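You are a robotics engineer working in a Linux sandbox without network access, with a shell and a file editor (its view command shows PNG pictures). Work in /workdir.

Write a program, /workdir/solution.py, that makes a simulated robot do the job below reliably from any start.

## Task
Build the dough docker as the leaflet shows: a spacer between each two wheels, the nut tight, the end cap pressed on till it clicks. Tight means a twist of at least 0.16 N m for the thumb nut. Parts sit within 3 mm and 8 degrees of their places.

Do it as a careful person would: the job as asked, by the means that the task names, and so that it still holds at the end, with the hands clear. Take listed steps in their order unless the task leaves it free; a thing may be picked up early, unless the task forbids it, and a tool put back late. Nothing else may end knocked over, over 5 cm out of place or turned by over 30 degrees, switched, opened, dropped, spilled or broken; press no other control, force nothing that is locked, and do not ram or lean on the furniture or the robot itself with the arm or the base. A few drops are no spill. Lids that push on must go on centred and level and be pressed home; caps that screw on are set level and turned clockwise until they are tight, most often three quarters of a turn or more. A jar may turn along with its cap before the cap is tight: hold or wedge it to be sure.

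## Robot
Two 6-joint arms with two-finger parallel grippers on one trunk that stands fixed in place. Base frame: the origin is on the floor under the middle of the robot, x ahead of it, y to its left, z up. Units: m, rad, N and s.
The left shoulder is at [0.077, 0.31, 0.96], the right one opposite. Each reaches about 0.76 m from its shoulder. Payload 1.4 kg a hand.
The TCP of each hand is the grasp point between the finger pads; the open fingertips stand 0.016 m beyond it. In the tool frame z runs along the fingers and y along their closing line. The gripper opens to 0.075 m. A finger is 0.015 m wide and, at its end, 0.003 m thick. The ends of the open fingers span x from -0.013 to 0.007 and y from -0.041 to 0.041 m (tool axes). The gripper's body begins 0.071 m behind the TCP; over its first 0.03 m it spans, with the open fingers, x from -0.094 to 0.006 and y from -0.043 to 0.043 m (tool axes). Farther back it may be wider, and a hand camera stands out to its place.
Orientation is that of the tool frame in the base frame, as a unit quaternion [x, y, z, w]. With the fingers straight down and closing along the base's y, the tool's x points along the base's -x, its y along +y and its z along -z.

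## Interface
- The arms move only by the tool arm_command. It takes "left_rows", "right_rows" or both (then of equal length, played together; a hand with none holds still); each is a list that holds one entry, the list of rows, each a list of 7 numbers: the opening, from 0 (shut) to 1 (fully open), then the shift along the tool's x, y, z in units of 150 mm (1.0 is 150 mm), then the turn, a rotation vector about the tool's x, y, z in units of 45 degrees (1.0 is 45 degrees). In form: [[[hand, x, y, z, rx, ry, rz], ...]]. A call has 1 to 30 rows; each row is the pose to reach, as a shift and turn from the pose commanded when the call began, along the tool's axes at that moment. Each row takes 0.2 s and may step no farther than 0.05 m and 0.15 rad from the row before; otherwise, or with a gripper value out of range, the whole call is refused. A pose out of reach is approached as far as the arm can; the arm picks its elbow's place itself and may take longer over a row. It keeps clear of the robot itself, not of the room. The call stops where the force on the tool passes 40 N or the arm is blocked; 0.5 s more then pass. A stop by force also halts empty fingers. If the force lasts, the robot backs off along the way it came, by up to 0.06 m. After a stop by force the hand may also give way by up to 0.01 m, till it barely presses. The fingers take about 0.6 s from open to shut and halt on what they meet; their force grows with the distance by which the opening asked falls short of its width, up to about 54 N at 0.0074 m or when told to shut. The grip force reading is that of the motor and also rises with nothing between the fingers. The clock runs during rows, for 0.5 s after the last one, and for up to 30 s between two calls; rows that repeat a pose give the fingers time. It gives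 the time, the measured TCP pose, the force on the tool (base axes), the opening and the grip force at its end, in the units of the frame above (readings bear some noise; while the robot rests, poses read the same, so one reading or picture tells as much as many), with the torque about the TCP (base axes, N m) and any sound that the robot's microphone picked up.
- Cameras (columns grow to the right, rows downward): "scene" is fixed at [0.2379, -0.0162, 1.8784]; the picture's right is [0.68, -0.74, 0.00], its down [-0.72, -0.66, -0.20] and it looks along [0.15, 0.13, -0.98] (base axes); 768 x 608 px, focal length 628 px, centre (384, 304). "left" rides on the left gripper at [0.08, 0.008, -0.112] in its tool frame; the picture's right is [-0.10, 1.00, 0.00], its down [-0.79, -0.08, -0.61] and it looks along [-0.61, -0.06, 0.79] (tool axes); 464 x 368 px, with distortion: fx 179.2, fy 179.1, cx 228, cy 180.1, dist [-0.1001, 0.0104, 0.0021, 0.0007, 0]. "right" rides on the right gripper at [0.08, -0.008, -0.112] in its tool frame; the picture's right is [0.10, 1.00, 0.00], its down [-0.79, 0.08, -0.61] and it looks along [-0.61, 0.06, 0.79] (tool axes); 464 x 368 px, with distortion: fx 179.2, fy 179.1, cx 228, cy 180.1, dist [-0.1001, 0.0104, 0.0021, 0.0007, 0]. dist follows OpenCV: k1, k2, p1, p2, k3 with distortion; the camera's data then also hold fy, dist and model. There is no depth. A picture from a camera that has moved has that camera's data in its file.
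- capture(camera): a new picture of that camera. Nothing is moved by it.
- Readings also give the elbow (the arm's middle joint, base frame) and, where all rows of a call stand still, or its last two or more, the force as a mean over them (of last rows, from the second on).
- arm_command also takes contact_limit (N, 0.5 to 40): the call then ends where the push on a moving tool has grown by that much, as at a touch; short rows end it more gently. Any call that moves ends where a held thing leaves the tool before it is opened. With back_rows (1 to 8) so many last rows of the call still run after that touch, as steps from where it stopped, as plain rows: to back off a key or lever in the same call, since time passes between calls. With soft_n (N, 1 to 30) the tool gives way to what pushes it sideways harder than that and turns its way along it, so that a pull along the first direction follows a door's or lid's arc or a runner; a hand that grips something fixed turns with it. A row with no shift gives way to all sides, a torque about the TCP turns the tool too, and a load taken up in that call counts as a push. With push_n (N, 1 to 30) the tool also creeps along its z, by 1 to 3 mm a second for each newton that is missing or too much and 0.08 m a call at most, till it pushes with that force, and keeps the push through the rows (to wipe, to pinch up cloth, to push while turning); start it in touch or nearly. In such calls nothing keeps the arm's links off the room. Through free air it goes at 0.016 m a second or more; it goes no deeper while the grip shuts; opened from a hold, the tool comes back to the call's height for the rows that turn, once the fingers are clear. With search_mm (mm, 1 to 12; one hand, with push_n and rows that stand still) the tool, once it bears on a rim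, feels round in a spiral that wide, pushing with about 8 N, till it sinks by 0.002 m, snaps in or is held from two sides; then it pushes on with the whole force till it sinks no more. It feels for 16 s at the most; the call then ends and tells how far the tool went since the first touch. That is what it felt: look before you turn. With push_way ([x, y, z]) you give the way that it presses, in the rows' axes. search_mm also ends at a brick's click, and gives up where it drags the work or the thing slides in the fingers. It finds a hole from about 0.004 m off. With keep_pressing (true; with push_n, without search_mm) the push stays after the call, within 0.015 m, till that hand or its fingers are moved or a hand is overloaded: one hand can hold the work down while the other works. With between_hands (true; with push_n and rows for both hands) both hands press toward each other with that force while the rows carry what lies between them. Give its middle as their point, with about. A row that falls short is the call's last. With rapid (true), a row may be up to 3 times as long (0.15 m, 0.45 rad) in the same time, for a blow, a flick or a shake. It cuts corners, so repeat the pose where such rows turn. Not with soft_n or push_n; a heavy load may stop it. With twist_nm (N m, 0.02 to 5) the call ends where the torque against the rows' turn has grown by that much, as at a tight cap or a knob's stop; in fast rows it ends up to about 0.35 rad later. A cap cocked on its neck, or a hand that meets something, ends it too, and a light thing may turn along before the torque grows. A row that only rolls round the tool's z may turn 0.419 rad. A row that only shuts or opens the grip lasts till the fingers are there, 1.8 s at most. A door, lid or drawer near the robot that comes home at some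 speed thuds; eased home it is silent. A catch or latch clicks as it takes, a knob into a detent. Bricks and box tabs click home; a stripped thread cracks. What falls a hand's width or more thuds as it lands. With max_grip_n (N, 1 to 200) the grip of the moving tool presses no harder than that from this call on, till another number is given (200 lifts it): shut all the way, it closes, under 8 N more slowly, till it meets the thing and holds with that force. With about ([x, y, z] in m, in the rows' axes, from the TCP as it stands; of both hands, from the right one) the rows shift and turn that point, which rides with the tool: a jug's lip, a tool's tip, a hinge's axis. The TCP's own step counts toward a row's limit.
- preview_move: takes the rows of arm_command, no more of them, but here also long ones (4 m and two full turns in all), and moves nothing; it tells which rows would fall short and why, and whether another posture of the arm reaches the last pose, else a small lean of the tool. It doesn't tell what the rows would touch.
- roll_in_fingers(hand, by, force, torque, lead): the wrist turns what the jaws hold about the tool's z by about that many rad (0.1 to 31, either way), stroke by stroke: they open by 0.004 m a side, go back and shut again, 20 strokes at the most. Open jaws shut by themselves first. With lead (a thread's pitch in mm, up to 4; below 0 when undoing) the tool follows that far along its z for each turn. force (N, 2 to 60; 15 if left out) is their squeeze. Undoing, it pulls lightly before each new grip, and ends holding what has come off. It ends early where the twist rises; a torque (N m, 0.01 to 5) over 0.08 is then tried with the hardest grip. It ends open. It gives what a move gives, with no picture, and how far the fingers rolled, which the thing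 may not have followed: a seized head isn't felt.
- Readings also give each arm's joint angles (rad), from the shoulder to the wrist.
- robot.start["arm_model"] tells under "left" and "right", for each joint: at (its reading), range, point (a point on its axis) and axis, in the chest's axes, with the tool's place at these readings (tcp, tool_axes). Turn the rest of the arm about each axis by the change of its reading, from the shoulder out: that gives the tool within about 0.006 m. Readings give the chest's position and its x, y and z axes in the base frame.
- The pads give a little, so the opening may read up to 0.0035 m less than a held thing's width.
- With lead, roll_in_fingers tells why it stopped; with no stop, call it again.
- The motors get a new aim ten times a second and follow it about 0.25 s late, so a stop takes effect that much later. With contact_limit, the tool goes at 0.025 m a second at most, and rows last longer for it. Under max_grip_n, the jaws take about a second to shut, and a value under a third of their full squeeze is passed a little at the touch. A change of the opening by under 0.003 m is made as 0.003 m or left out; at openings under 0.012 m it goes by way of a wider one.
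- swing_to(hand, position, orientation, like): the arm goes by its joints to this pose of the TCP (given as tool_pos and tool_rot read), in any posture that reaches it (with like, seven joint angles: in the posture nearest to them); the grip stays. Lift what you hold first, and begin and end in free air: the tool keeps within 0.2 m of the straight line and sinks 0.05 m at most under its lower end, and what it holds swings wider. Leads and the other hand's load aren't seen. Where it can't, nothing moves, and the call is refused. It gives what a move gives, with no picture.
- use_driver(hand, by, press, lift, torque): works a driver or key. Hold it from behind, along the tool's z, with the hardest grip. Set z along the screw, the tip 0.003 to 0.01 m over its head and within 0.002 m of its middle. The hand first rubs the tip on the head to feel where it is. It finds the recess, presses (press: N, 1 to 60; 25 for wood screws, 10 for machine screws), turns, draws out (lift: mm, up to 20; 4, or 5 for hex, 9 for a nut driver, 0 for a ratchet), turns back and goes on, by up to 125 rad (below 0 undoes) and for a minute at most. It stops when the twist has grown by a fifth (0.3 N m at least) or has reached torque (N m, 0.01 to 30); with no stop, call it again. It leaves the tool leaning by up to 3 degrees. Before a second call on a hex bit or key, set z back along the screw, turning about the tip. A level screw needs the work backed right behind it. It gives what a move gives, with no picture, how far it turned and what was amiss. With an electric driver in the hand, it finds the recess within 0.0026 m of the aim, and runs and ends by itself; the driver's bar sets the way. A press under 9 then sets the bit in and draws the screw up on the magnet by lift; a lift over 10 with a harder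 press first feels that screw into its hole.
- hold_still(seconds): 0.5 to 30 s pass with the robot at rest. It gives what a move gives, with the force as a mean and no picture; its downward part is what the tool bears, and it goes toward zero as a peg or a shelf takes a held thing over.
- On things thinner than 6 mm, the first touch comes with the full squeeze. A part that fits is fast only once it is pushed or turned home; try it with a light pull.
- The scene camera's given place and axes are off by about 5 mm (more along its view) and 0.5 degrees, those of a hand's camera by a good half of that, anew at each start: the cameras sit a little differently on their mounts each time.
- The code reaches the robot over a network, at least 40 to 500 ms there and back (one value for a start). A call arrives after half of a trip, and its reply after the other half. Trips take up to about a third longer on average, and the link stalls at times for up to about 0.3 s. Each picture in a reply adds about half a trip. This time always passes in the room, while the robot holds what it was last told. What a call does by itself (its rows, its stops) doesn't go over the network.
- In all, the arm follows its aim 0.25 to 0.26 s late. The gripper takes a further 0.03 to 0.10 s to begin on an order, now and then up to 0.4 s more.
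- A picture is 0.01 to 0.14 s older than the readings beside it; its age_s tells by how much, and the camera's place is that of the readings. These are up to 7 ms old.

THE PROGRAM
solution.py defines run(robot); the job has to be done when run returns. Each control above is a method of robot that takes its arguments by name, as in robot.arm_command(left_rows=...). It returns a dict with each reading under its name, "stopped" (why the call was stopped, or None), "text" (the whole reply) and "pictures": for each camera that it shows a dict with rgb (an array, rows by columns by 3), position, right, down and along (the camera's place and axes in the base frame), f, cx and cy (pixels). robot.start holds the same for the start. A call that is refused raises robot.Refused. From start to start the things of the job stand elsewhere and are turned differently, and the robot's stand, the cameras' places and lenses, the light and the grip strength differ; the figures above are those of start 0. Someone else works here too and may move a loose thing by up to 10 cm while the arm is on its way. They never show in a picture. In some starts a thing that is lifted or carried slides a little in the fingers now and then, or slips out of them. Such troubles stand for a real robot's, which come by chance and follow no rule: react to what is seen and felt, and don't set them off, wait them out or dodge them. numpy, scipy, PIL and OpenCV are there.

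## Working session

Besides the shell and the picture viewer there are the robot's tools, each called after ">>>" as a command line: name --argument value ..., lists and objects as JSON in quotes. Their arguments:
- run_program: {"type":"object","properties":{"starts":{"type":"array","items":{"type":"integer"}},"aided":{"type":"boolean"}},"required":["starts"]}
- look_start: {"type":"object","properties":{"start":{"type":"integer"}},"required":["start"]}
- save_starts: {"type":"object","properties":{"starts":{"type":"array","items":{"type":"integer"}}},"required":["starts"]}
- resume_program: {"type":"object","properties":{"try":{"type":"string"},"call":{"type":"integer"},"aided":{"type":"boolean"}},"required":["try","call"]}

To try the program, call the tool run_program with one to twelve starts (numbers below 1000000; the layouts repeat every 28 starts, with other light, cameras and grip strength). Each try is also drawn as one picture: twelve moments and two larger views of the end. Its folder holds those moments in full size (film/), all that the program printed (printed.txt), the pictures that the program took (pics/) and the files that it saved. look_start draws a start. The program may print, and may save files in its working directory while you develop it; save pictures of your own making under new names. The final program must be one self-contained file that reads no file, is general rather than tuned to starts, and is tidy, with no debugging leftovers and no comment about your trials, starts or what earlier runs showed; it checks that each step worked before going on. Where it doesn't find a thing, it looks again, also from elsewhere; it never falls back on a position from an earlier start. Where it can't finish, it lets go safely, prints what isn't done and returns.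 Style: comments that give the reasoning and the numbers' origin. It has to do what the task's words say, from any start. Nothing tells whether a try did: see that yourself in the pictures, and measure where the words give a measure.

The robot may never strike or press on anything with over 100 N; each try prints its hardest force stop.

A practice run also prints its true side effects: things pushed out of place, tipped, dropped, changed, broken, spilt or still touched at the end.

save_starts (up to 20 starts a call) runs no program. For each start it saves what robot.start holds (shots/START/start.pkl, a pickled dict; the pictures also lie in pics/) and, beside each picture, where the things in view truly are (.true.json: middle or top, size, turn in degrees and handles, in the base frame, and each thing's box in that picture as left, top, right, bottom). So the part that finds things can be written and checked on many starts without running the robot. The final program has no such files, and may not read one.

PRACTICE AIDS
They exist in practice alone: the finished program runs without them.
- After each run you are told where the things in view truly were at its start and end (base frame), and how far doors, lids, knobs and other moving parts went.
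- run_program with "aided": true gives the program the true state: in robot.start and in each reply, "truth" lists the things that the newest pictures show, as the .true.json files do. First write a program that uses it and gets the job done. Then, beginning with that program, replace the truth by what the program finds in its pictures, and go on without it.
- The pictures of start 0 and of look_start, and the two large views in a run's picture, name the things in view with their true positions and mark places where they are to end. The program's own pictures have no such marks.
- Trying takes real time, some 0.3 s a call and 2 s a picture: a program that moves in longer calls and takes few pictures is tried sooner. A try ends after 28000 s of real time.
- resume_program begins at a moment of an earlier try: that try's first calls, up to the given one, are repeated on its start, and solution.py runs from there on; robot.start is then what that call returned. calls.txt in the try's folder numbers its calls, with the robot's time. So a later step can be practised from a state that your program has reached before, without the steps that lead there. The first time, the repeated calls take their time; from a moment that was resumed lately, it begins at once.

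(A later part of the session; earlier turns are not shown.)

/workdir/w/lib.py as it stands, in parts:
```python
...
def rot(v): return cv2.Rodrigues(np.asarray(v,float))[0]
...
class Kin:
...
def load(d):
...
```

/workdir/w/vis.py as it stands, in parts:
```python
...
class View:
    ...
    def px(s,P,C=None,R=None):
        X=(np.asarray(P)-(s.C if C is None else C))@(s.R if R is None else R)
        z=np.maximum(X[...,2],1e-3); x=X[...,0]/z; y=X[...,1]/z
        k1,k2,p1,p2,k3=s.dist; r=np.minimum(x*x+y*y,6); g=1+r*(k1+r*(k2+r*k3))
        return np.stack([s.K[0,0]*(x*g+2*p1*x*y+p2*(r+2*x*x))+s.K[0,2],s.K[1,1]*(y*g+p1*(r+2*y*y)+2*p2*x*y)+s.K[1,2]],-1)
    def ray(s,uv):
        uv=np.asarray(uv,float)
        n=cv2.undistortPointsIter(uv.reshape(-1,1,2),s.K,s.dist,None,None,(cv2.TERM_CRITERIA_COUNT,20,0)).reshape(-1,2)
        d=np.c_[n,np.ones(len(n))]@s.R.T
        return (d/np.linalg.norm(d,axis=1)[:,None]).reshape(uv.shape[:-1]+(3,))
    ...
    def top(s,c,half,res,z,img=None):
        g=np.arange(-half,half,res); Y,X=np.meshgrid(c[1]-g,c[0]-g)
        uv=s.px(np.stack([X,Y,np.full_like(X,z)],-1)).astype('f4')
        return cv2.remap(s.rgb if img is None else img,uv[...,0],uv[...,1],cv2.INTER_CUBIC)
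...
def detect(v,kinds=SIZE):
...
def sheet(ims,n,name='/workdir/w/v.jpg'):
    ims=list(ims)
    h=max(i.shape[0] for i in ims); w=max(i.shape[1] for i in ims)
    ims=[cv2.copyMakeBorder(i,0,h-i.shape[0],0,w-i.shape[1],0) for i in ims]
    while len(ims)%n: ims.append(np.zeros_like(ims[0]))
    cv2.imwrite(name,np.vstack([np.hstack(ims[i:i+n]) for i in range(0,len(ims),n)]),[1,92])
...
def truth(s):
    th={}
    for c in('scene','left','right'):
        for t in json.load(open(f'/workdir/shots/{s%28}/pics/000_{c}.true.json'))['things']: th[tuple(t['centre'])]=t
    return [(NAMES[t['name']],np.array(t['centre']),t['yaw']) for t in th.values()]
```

View /workdir/w/v.jpg

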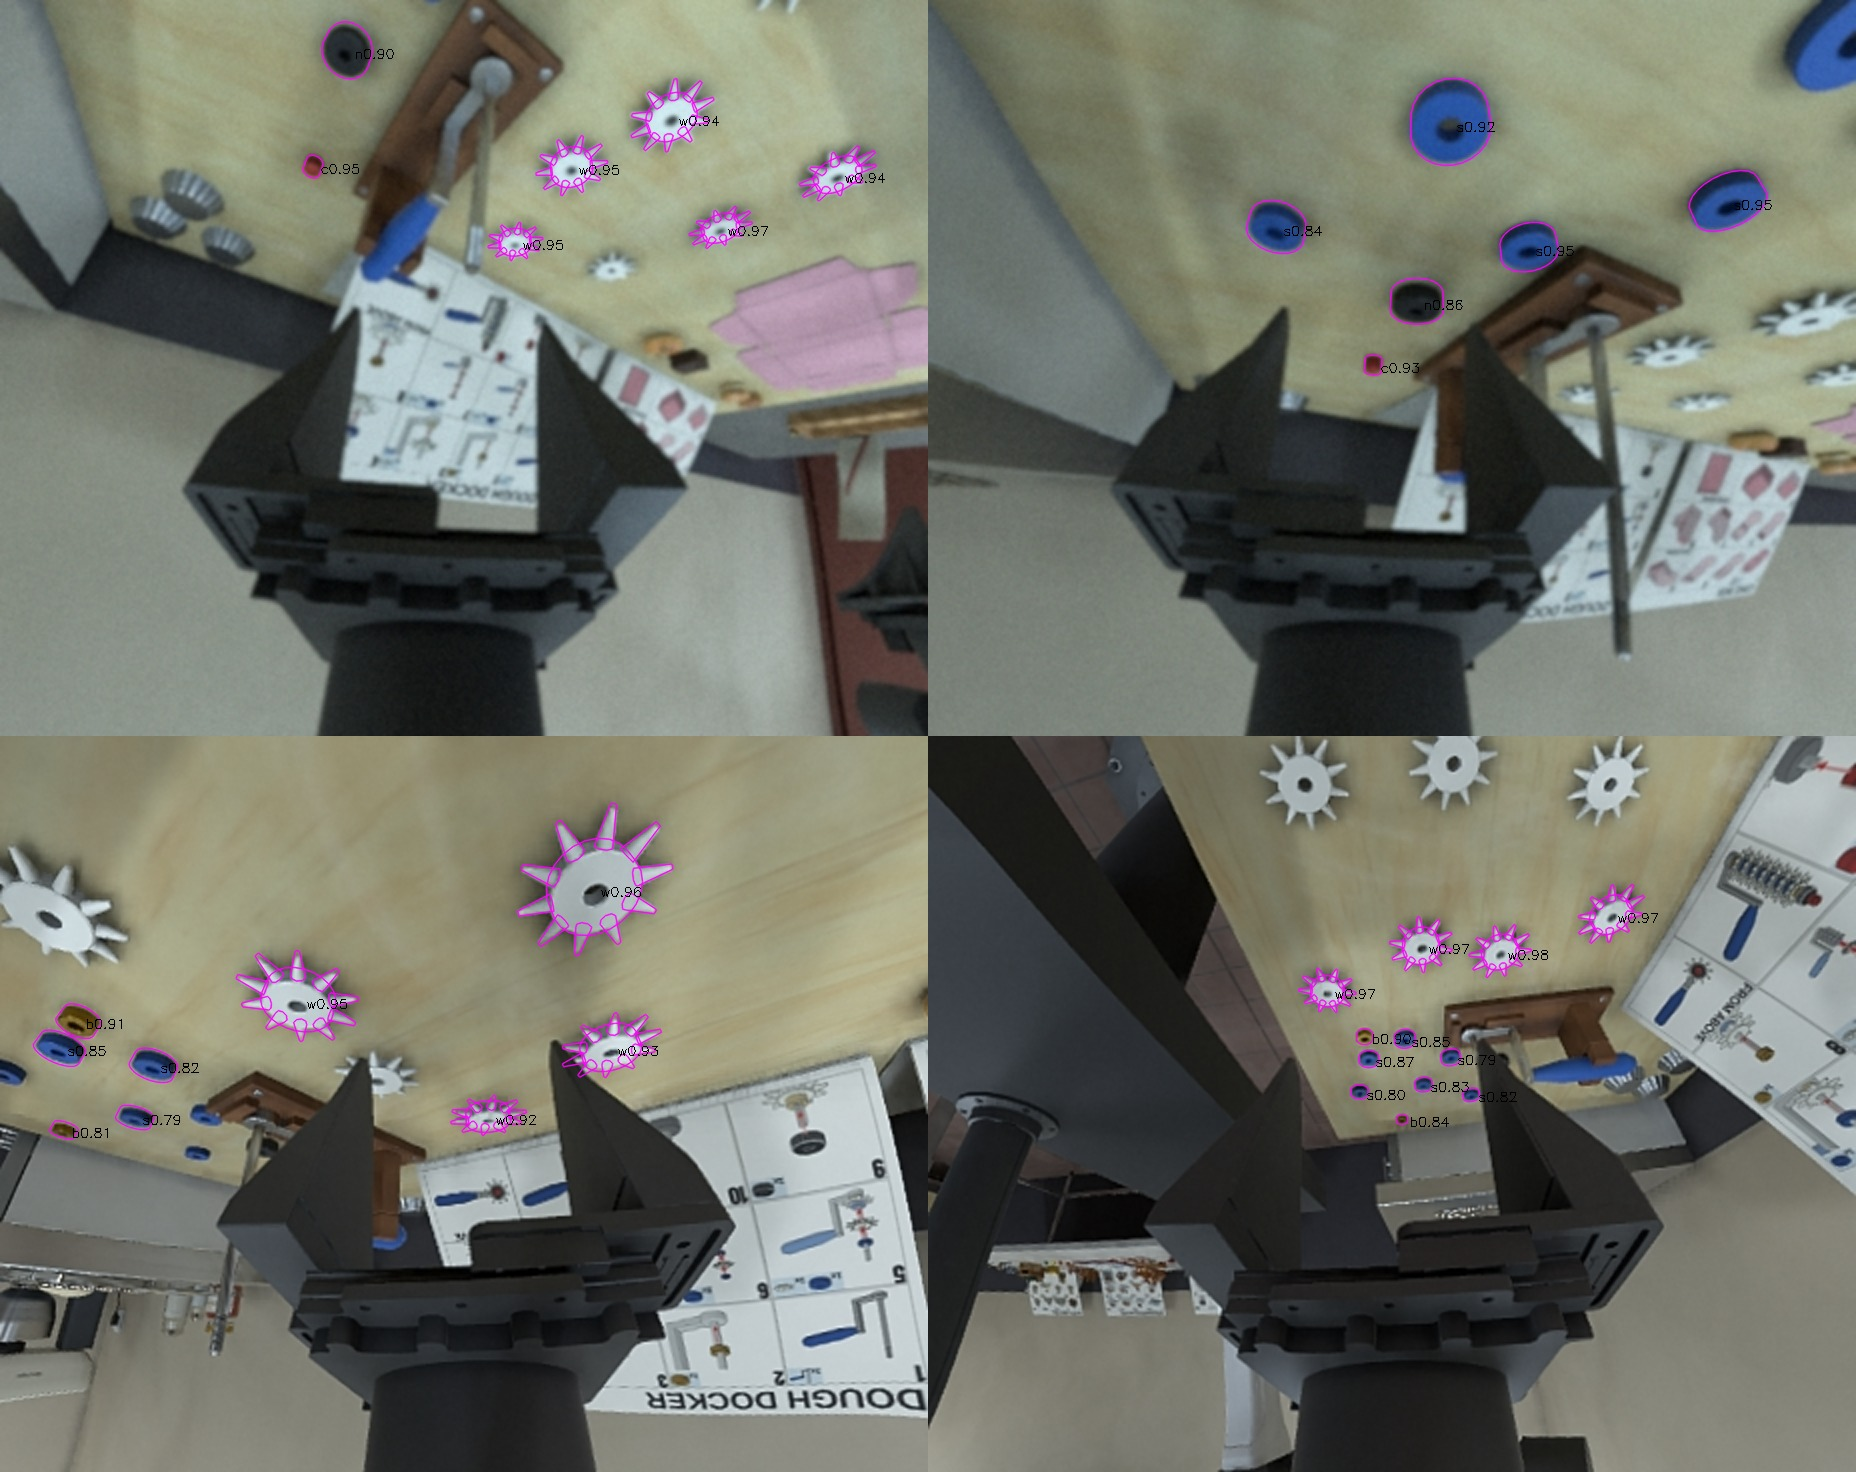

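```bash
cd /workdir/w; cat > cal.py <<'E'
from vis import *
import sys
def views_of(run):
    L=load(run); st=L[0][2]; K={s:Kin(st,s) for s in('left','right')}
    out=[]; last=st; prev={s:np.array(st[s+'_joint angles'])[J] for s in K}; dirn={s:np.zeros(6) for s in K}
    for n,kw,r in L:
        if 'left_tool_pos' in r:
            last=r
            for s in K:
                q=np.array(r[s+'_joint angles'])[J]; dirn[s]=np.where(abs(q-prev[s])>0.004,np.sign(q-prev[s]),dirn[s]); prev[s]=q
        for c,p in r['pictures'].items():
            if c=='scene': continue
            v=View(p); v.side=c; v.q=prev[c]; v.dir=dirn[c].copy(); v.k=K[c]; v.last=last; out.append(v)
    return out
def assoc(v,T):
    D=detect(v); best=(0,None)
    if not D: return []
    rays=v.ray(np.array([d['uv'] for d in D])); tr=np.array([p-v.C for k,p,_ in T]); tr/=np.linalg.norm(tr,axis=1)[:,None]
    same=np.array([[d['kind']==k for k,_,_ in T] for d in D])
    for i,j in zip(*np.nonzero(same&(rays@tr.T>np.cos(0.2)))):
        R=rot(np.cross(rays[i],tr[j]))
        for tol in (0.06,0.04):
            a=np.arccos(np.clip((rays@R.T)@tr.T,-1,1))+9*~same
            m=a.argmin(1); ok=a.min(1)<tol
            if ok.sum()>=2: R=Ro.align_vectors(tr[m[ok]],rays[ok])[0].as_matrix()
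        sc=np.exp(-(a.min(1)/0.03)**2).sum()
        if sc>best[0]: best=(sc,[(D[i],m[i]) for i in np.nonzero(ok)[0]])
    return best[1] or []
if __name__=='__main__':
    run=sys.argv[1]; T=truth(int(run.split('start')[1])); V=views_of(run)
    for v in V:
        v.obs=assoc(v,T)
        if len(v.obs)<5: continue
        P=np.array([T[j][1] for d,j in v.obs]); uv=np.array([d['uv'] for d,j in v.obs])
        f=lambda x:(v.px(P,v.C0+x[:3],rot(x[3:])@v.R0)-uv).ravel()
        r=least_squares(f,np.zeros(6),loss='soft_l1',f_scale=0.5); x=r.x
        Rt=Ro.from_quat(v.last[v.side+'_tool_rot']).as_matrix(); tcp=np.array(v.last[v.side+'_tool_pos'])
        dt=x[:3]+(rot(x[3:])-np.eye(3))@(tcp-v.C0)
        print(v.side,len(P),'rms %.2f'%np.sqrt((r.fun**2).mean()),'dTCP',(dt*1000).round(1),'rot(tool)',np.degrees(Rt.T@x[3:]).round(2),'q',v.q.round(2),'mount',(Rt.T@(v.C0-tcp)*1000).round(1))
E
python3 cal.py ../runs/004_start1
```

```text
right 12 rms 0.17 dTCP [-4.1  2.9 -2.2] rot(tool) [ 0.9  -3.12 -2.79] q [0.41 0.05 1.6  1.49 1.57 0.4 ] mount [  79.6   -8.  -111.6]
left 12 rms 0.16 dTCP [ 2.6 -1.2 -0.6] rot(tool) [-0.12 -4.21 -3.17] q [ 0.    0.08  1.58  1.48  1.57 -0.  ] mount [  80.2    8.6 -111.4]
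right 11 rms 0.14 dTCP [-4.   3.6  0.1] rot(tool) [ 1.66 -2.15 -3.01] q [ 0.21 -0.08  1.81  1.25  1.58  0.01] mount [  80.6   -9.3 -110.8]
right 11 rms 0.22 dTCP [-3.5  2.7  0.8] rot(tool) [ 2.   -1.99 -2.74] q [ 0.48  0.24  1.53  1.19  1.57 -0.  ] mount [  79.4   -8.1 -111.6]
right 7 rms 0.17 dTCP [-2.4  3.6  1.8] rot(tool) [ 1.78 -1.34 -2.94] q [ 0.49  0.22  1.62  0.78  1.57 -0.  ] mount [  79.6   -8.  -110.8]
right 6 rms 0.20 dTCP [-2.8  4.8  2.2] rot(tool) [ 1.88 -1.21 -3.08] q [0.49 0.21 1.75 0.65 1.57 0.  ] mount [  80.    -8.5 -111.1]
right 5 rms 0.13 dTCP [-3.   4.2  2.6] rot(tool) [ 0.95 -2.35 -2.67] q [0.54 0.26 1.68 0.75 1.84 0.51] mount [  79.5   -7.3 -111. ]
right 13 rms 0.20 dTCP [-1.7  5.2  0.3] rot(tool) [ 2.   -1.64 -2.94] q [0.49 0.74 0.92 1.48 1.58 0.02] mount [  78.2   -8.3 -111.5]
right 6 rms 0.17 dTCP [-7.9  4.6  3.1] rot(tool) [ 1.86 -2.43 -3.08] q [0.23 0.06 1.82 0.73 1.58 0.01] mount [  79.5   -9.1 -111.9]
right 6 rms 0.24 dTCP [-5.4  4.5  3.3] rot(tool) [ 1.96 -2.29 -2.97] q [0.22 0.14 2.11 0.38 1.58 0.01] mount [  79.8   -8.3 -111. ]
right 5 rms 0.32 dTCP [-1.7  2.3  2.6] rot(tool) [ 0.94 -1.92 -3.15] q [0.22 0.34 2.26 0.02 1.57 0.  ] mount [  79.8   -8.1 -111.2]
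right 7 rms 0.39 dTCP [-0.8  0.2  1.2] rot(tool) [ 1.91 -0.94 -3.19] q [ 0.24  0.48  1.99  0.41  1.34 -0.7 ] mount [  79.6   -8.1 -111.6]
right 9 rms 0.34 dTCP [-0.6  3.8  0.7] rot(tool) [ 1.8  -1.8  -3.09] q [ 0.22  0.7   1.61  0.83  1.56 -0.01] mount [  79.2   -7.6 -111.4]
right 8 rms 0.25 dTCP [ 0.6  2.3 -0.1] rot(tool) [ 1.69 -1.64 -2.71] q [0.29 0.41 2.1  0.64 1.57 0.  ] mount [  79.6   -7.5 -111.5]
right 11 rms 0.22 dTCP [-1.6  2.8 -0.4] rot(tool) [ 1.83 -2.21 -2.63] q [0.31 0.21 1.92 1.   1.57 0.01] mount [  79.7   -7.9 -111.9]
right 11 rms 0.14 dTCP [-3.3  2.8 -0.5] rot(tool) [ 1.85 -2.39 -2.71] q [0.36 0.19 1.53 1.41 1.57 0.  ] mount [  79.7   -7.7 -112.5]
left 12 rms 0.13 dTCP [-3.3 -8.8  5.1] rot(tool) [-0.75 -3.86 -3.25] q [0.53 0.29 1.42 1.08 1.57 0.  ] mount [  80.5    8.3 -111.8]
left 12 rms 0.19 dTCP [-3.1 -8.2  4.6] rot(tool) [-0.64 -3.81 -3.14] q [ 0.53  0.35  1.72  0.72  1.57 -0.  ] mount [  80.4    8.1 -112. ]
left 8 rms 0.24 dTCP [-2.8 -7.7  3.9] rot(tool) [-0.51 -3.93 -3.17] q [ 0.53  0.52  1.92  0.35  1.57 -0.  ] mount [  80.3    7.8 -111.6]
left 9 rms 0.23 dTCP [-2.1 -7.2 -2.6] rot(tool) [-0.67 -4.11 -3.57] q [0.6  0.66 1.69 0.8  1.57 0.02] mount [  80.5    8.2 -111.5]
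left 12 rms 0.12 dTCP [-7.  -9.6 -3.5] rot(tool) [-3.63 -2.75 -3.36] q [ 0.58  0.34  1.57  1.24  1.57 -0.77] mount [  81.5    8.6 -111.9]
left 12 rms 0.13 dTCP [-6.6 -7.2  1.8] rot(tool) [-3.8  -1.37 -1.98] q [ 0.54  0.13  1.78  1.07  1.26 -1.07] mount [  80.7    7.9 -111.9]
right 10 rms 0.14 dTCP [-3.2  3.6 -0.4] rot(tool) [ 1.85 -2.11 -2.81] q [ 0.37  0.19  1.52  1.42  1.57 -0.  ] mount [  79.3   -7.9 -111.8]
left 12 rms 0.13 dTCP [-6.6 -7.   2. ] rot(tool) [-3.79 -1.35 -1.97] q [ 0.54  0.13  1.78  1.07  1.26 -1.07] mount [  80.5    7.5 -111.7]
right 11 rms 0.15 dTCP [-4.5  3.8 -0.6] rot(tool) [ 1.97 -2.36 -2.83] q [ 0.37  0.19  1.52  1.42  1.57 -0.  ] mount [  79.3   -7.9 -111.8]
left 12 rms 0.14 dTCP [-6.7 -7.2  2. ] rot(tool) [-3.82 -1.34 -1.98] q [ 0.54  0.13  1.78  1.07  1.26 -1.07] mount [  80.5    7.6 -111.7]
```

```bash
cd /workdir/w; cat > cal2.py <<'E'
from cal import *
run=sys.argv[1]; T=truth(int(run.split('start')[1])); V=views_of(run)
for v in V: v.obs=assoc(v,T)
V=[v for v in V if len(v.obs)>=3]
P0=np.array([t[1] for t in T])
def prep(v):
    p,R,A,P=v.k.fk(v.q,True); v.A,v.P,v.tcp,v.Rt=A,P,p,R
    # gravity torque from rough masses
    ms=[(1.2,(P[1]+P[2])/2,1),(0.9,(P[2]+P[3])/2,2),(0.4,P[4],3),(0.4,P[5],4),(0.7,P[5]+0.07*R[:,2],5)]
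    v.g=np.array([sum(m*np.cross(c-P[j],[0,0,-9.81])@A[j] for m,c,l in ms if l>=j) for j in range(6)])
    v.uv=np.array([d['uv'] for d,j in v.obs]); v.ix=np.array([j for d,j in v.obs])
for v in V: prep(v)
def pose(v,x):
    dq=x[:6]+x[6:12]*v.g+x[12:18]*v.dir+x[18:24]*np.tanh(v.g/0.05)+x[36:42]*np.sin(v.q)+x[42:48]*np.cos(v.q)
    C=v.C0+v.Rt@x[24:27]; R=v.R0@rot(x[27:30])
    for j in range(5,-1,-1):
        r=rot(v.A[j]*dq[j]); C=v.P[j]+r@(C-v.P[j]); R=r@R
    r=rot(x[33:36]); return v.P[0]+r@(C-v.P[0])+x[30:33],r@R
def fit(name,sig):
    sig=np.array(sig,float); on=np.nonzero(sig)[0]; n=len(on)
    def un(y):
        X=np.zeros((2,48)); X[:,on]=y[:2*n].reshape(2,n)*sig[on]; P=P0.copy(); P[:,:2]+=y[2*n:].reshape(-1,2)*0.0003
        return X,P
    def f(y):
        X,P=un(y); return np.r_[np.concatenate([(v.px(P[v.ix],*pose(v,X[int(v.side=='right')]))-v.uv).ravel() for v in V])/0.3,y]
    r=least_squares(f,np.zeros(2*n+2*len(P0)),loss='soft_l1',f_scale=2); X,P=un(r.x)
    res=r.fun[:-len(r.x)]*0.3
    print(name,'rms px %.3f'%np.sqrt((res**2).mean()),'med %.3f'%np.median(abs(res)))
    for x in X:
        print('   ',*[f'{nm} {(x[a:b]*k).round(2)}' for nm,a,b,k in(('off',0,6,57.3),('sag',6,12,57.3),('dir',12,18,57.3),('play',18,24,57.3),('ct',24,27,1000),('cr',27,30,57.3),('bt',30,33,1000),('br',33,36,57.3),('sin',36,42,57.3),('cos',42,48,57.3)) if sig[a:b].any()])
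    return X,P
def S(off=.06,sag=0,dr=0,play=0,ct=.003,cr=.005,bt=0,br=0,h=0): return [off]*6+[sag]*6+[dr]*6+[play]*6+[ct]*3+[cr]*3+[bt]*3+[br]*3+[h]*12
fit('off',S())
fit('off+cam',S(ct=.02,cr=.05))
fit('off+base',S(bt=.02,br=.02))
fit('off+sag',S(sag=.02))
fit('off+sag+base',S(sag=.02,bt=.02,br=.02))
fit('off+sag+base+dir',S(sag=.02,bt=.02,br=.02,dr=.01))
fit('off+sag+base+play',S(sag=.02,bt=.02,br=.02,play=.01))
fit('off+sag+base+harm',S(sag=.02,bt=.02,br=.02,h=.02))
fit('all',S(sag=.02,bt=.02,br=.02,dr=.01,play=.01,h=.02))
E
time python3 cal2.py ../runs/004_start1
```

```text
off rms px 0.546 med 0.299
    off [ 0.41 -1.01  2.82 -4.47 -0.27  3.61] ct [-2.05 -1.26 -4.28] cr [-0.38  0.36  0.44]
    off [ 0.57  0.38  0.08 -1.07  1.17 -2.28] ct [ 2.08  3.76 -3.23] cr [-0.44 -0.13 -0.31]
off+cam rms px 0.542 med 0.294
    off [ 0.39 -1.02  2.87 -4.51 -0.27  9.05] ct [-3.37 10.15 -4.48] cr [-0.39 -2.99  4.76]
    off [ 0.57  0.38  0.06 -1.05  1.16  0.83] ct [ 1.77 -3.02 -3.16] cr [-0.46  1.77 -2.77]
off+base rms px 0.330 med 0.182
    off [ 0.08  1.51  0.63 -4.23  0.11  3.4 ] ct [-4.22 -0.92 -5.81] cr [-0.01  0.2   0.16] bt [-14.85   2.58  -6.96] br [-0.6  -1.87 -0.01]
    off [ 0.33  1.5  -0.34 -0.83  1.66 -2.36] ct [ 2.29  0.82 -4.04] cr [-0.56  0.3   0.15] bt [-4.79  5.28 -5.54] br [-0.03 -1.73  0.04]
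off+sag rms px 0.416 med 0.225
    off [ 0.52 -5.31  4.76 -4.08  0.13  3.6 ] sag [-0.    0.3  -0.2   0.42  1.59 -0.  ] ct [-4.82 -0.67  1.66] cr [-0.19  0.21  0.15]
    off [ 0.56 -1.47  0.6  -1.32  1.12 -2.29] sag [ 0.    0.07  0.02  0.42 -0.18  0.  ] ct [3.43 4.54 1.75] cr [-0.35 -0.25 -0.34]
off+sag+base rms px 0.301 med 0.156
    off [ 0.19 -1.45  2.26 -4.17  0.22  3.5 ] sag [ 0.    0.14 -0.06  0.1   0.59 -0.  ] ct [-4.68 -0.13 -3.49] cr [-0.09  0.14  0.07] bt [-10.6    0.28  -7.13] br [-0.37 -1.5  -0.02]
    off [ 0.35 -0.    0.21 -1.07  1.61 -2.38] sag [0.   0.06 0.01 0.39 0.16 0.  ] ct [2.97 1.47 0.88] cr [-0.47  0.2   0.12] bt [-3.36  5.22 -2.9 ] br [-0.   -1.45  0.04]
off+sag+base+dir rms px 0.209 med 0.109
    off [-0.07 -0.07  0.88 -4.3  -0.06  3.12] sag [-0.    0.05 -0.01  0.34  0.34 -0.  ] dir [-0.07  0.    0.01  0.05 -0.08 -0.19] ct [-2.86 -1.12 -1.86] cr [-0.07  0.11  0.07] bt [-14.56   1.45  -3.13] br [ 0.07 -1.2   0.01]
    off [ 0.29 -0.47  0.13 -1.08  1.57 -2.33] sag [-0.    0.06  0.    0.42  0.5   0.  ] dir [-0.11 -0.   -0.   -0.01 -0.06 -0.02] ct [1.26 1.54 0.96] cr [-0.41  0.23 -0.04] bt [-5.18  4.65 -2.21] br [-0.18 -0.81  0.03]
off+sag+base+play rms px 0.293 med 0.156
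    off [ 0.2  -1.45  2.25 -3.96  0.22  3.51] sag [ 0.    0.15 -0.06  0.11 -0.44 -0.  ] play [ 0.   -0.04  0.06 -0.19  0.27 -0.  ] ct [-4.62 -0.08 -3.31] cr [-0.09  0.14  0.06] bt [-10.44   0.2   -7.04] br [-0.38 -1.54 -0.02]
    off [ 0.36 -0.66  0.6  -1.36  1.59 -2.37] sag [-0.    0.08 -0.01  0.43 -2.51 -0.  ] play [-0.   -0.02  0.02  0.2   0.53 -0.  ] ct [2.82 1.63 1.08] cr [-0.36  0.19  0.07] bt [-2.41  5.21 -2.8 ] br [-0.02 -1.23  0.04]
off+sag+base+harm rms px 0.243 med 0.145
    off [-1.99  0.15  1.11 -4.67  0.12  3.56] sag [ 0.   -0.04  0.23  0.16  0.41 -0.  ] ct [-4.07 -0.93 -0.5 ] cr [-0.08  0.17  0.11] bt [-15.47   2.17   0.67] br [-0.19 -1.32  0.21] sin [ 0.23  1.24 -1.04  0.05 -0.02  0.21] cos [ 2.45  0.5  -0.07 -0.19  0.51 -0.15]
    off [ 1.39  1.73 -0.18 -1.34  1.88 -2.22] sag [-0.   -0.24  0.11  0.12  0.62 -0.  ] ct [ 3.1   2.32 -2.89] cr [-0.53  0.08  0.04] bt [-2.    4.37 -5.19] br [-0.34 -0.52  0.15] sin [-1.03  1.5   0.1   0.13 -0.46 -0.19] cos [-0.88 -0.9   0.32  0.37 -0.69 -0.2 ]
all rms px 0.182 med 0.105
    off [-1.1  -0.81  0.6  -4.2   0.04  3.23] sag [ 0.    0.17 -0.02  0.86  0.49 -0.  ] dir [-0.06 -0.07  0.03  0.1  -0.09  0.17] play [-0.   -0.02  0.02 -0.1  -0.17 -0.  ] ct [-2.83 -1.63 -0.6 ] cr [-0.04  0.16  0.12] bt [-18.53   2.71   0.27] br [ 0.17 -0.88  0.12] sin [-0.24 -0.71 -0.5   0.03 -0.11 -0.02] cos [ 1.28  0.68 -0.31 -0.62  0.58  0.08]
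    off [ 0.56  0.31  0.02 -1.24  2.89 -2.27] sag [ 0.   -0.08  0.06  0.14 -0.16  0.  ] dir [-0.1   0.    0.01 -0.01 -0.06 -0.  ] play [-0.    0.01  0.    0.07  0.12 -0.  ] ct [ 1.18  1.94 -1.83] cr [-0.38  0.15 -0.05] bt [-3.61  4.47 -5.07] br [-0.32 -0.46  0.06] sin [-0.24  0.76  0.07  0.08 -1.39 -0.17] cos [-0.21 -0.67  0.14  0.31 -0.25 -0.08]
real	0m55.582s
user	1m10.440s
sys	0m0.447s
```

```bash
cd /workdir/w; python3 - <<'E'
s=open('cal2.py').read()
s=s[:s.index("fit('off',S())")]+'''
X,P=fit('off+sag+base+dir',S(sag=.01,bt=.02,br=.02,dr=.005))
for v in V:
    v.C,v.R=pose(v,X[int(v.side=='right')])
    C,R=v.C,v.R
    r=least_squares(lambda x:np.r_[(v.px(P[v.ix],C+x[:3],rot(x[3:])@R)-v.uv).ravel()/0.2,x[:3]/0.0007,x[3:]/0.002],np.zeros(6))
    v.C,v.R=C+r.x[:3],rot(r.x[3:])@R
pickle.dump((V,P,T),open('posed_%s.pkl'%run.split('/')[-1],'wb'))
'''
open('cal3.py','w').write(s)
E
python3 cal3.py ../runs/004_start1; cat > t5.py <<'E'
from vis import *
V,P,T=pickle.load(open('posed_004_start1.pkl','rb'))
def grid(im,c,half,res,lab):
    im=im[...,::-1].copy()
    for k in range(-int(half/0.01),int(half/0.01)+1):
        p=int(round((half+k*0.01)/res)); cv2.line(im,(p,0),(p,8 if k%5 else 16),(0,0,255),1); cv2.line(im,(0,p),(8 if k%5 else 16,p),(0,0,255),1)
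    cv2.putText(im,lab,(20,30),0,0.6,(0,255,255),2); return im
print([(i,v.side,v.C.round(2).tolist()) for i,v in enumerate(V)])
c=(0.48,-0.11)
ims=[grid(V[i].top(c,0.12,0.0004,0.750),c,0.12,0.0004,str(i)) for i in (3,5,6,7,8,22)]
sheet(ims,3)
E
python3 t5.py
```

```text
off+sag+base+dir rms px 0.209 med 0.108
    off [-0.08 -0.05  0.83 -4.29 -0.08  3.13] sag [-0.    0.05 -0.    0.28  0.29 -0.  ] dir [-0.07  0.    0.01  0.03 -0.08 -0.17] ct [-2.83 -1.13 -2.13] cr [-0.05  0.11  0.07] bt [-14.64   1.47  -3.26] br [ 0.09 -1.19  0.01]
    off [ 0.3  -0.42  0.09 -1.09  1.58 -2.33] sag [-0.    0.06  0.01  0.4   0.41  0.  ] dir [-0.11 -0.   -0.   -0.01 -0.06 -0.02] ct [1.27 1.54 0.72] cr [-0.4   0.23 -0.03] bt [-5.22  4.6  -2.33] br [-0.18 -0.82  0.03]
[(0, 'right', [0.19, -0.19, 1.13]), (1, 'left', [0.22, 0.3, 1.12]), (2, 'right', [0.2, -0.28, 1.09]), (3, 'right', [0.27, -0.2, 1.08]), (4, 'right', [0.31, -0.17, 1.04]), (5, 'right', [0.31, -0.17, 1.01]), (6, 'right', [0.36, -0.22, 1.01]), (7, 'right', [0.29, -0.11, 1.0]), (8, 'right', [0.35, -0.15, 1.06]), (9, 'right', [0.38, -0.17, 1.01]), (10, 'right', [0.3, -0.25, 1.03]), (11, 'right', [0.29, -0.25, 0.94]), (12, 'right', [0.3, -0.25, 0.86]), (13, 'right', [0.36, -0.3, 0.88]), (14, 'right', [0.34, -0.24, 0.91]), (15, 'right', [0.24, -0.25, 0.91]), (16, 'right', [0.24, -0.25, 1.01]), (17, 'right', [0.24, -0.23, 1.11]), (18, 'left', [0.29, 0.16, 1.07]), (19, 'left', [0.3, 0.15, 0.98]), (20, 'left', [0.3, 0.15, 0.87]), (21, 'left', [0.38, 0.15, 0.86]), (22, 'left', [0.28, 0.14, 0.9]), (23, 'left', [0.32, 0.22, 1.05]), (24, 'left', [0.33, 0.23, 1.03]), (25, 'right', [0.24, -0.23, 1.11]), (26, 'left', [0.33, 0.23, 1.03]), (27, 'right', [0.24, -0.23, 1.11]), (28, 'left', [0.33, 0.23, 1.03])]
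```

View /workdir/w/v.jpg

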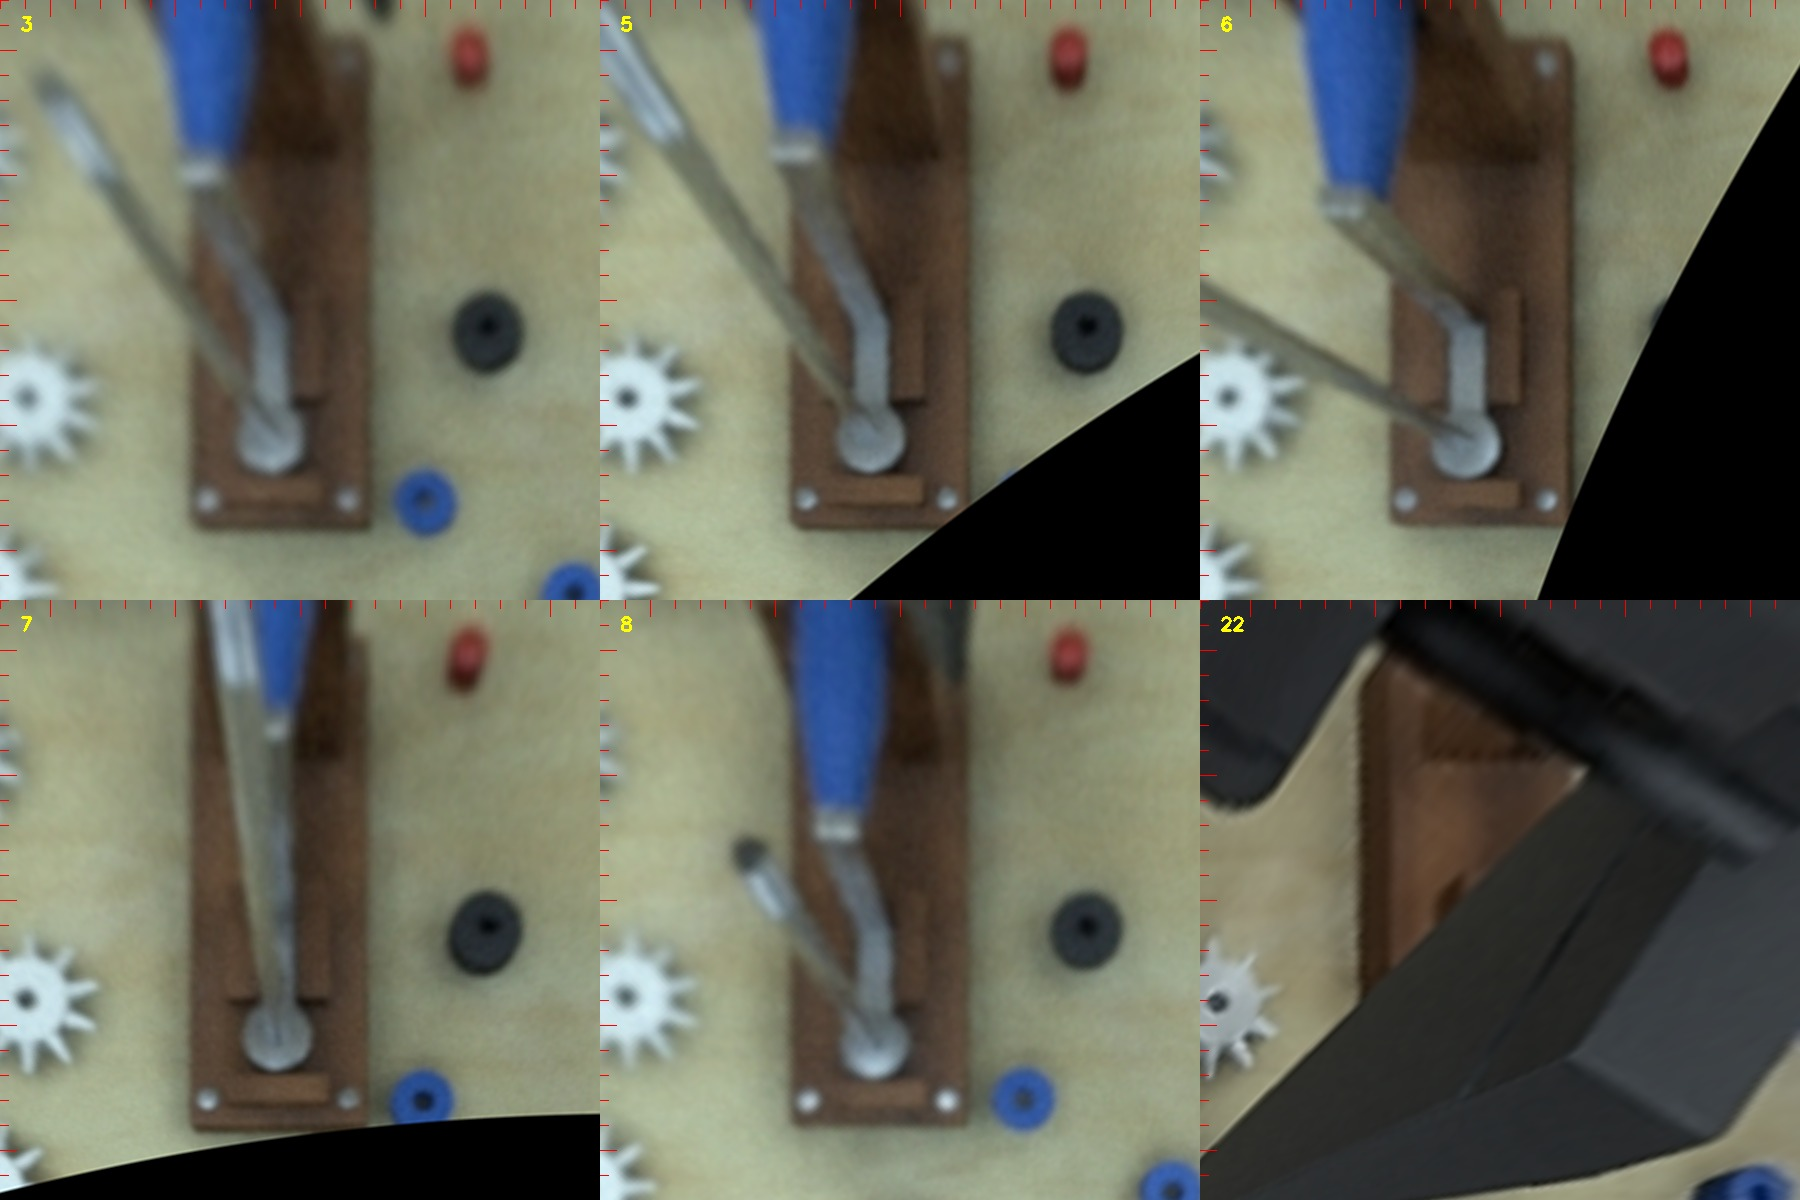

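```bash
cd /workdir/w; cat > t6.py <<'E'
from vis import *
V,P,T=pickle.load(open('posed_004_start1.pkl','rb'))
def side(v,c,half,res,z0,z1,n=None):
    if n is None:
        d=np.array(c)-v.C[:2]; d/=np.linalg.norm(d); n=np.array([d[1],-d[0]])
    g=np.arange(-half,half,res); zs=np.arange(z1,z0,-res); G,Z=np.meshgrid(g,zs)
    uv=v.px(np.stack([c[0]+G*n[0],c[1]+G*n[1],Z],-1)).astype('f4')
    im=cv2.remap(v.rgb,uv[...,0],uv[...,1],cv2.INTER_CUBIC)[...,::-1].copy()
    for z in np.arange(z0,z1,0.01):
        p=int(round((z1-z)/res)); cv2.line(im,(0,p),(10,p),(0,0,255),1); cv2.putText(im,'%.2f'%z,(12,p+4),0,0.35,(0,255,255),1)
    for k in (-0.004,0.004):
        p=int(round((half+k)/res))
        for y in range(0,im.shape[0],20): cv2.line(im,(p,y),(p,y+2),(0,0,255),1)
    return im
if __name__=='__main__':
    c=(0.4205,-0.1025)
    ims=[side(V[i],c,0.025,0.00025,0.73,0.94) for i in (5,6,7,11,12,18,19,20,21)]
    a=np.hstack(ims)
    b=np.hstack([side(V[i],(0.5,-0.1025),0.125,0.0003,0.73,0.94,np.array([1,0])) for i in (21,23)])
    sheet([a,b],1)
E
python3 t6.py
```

```text
(no output)
```

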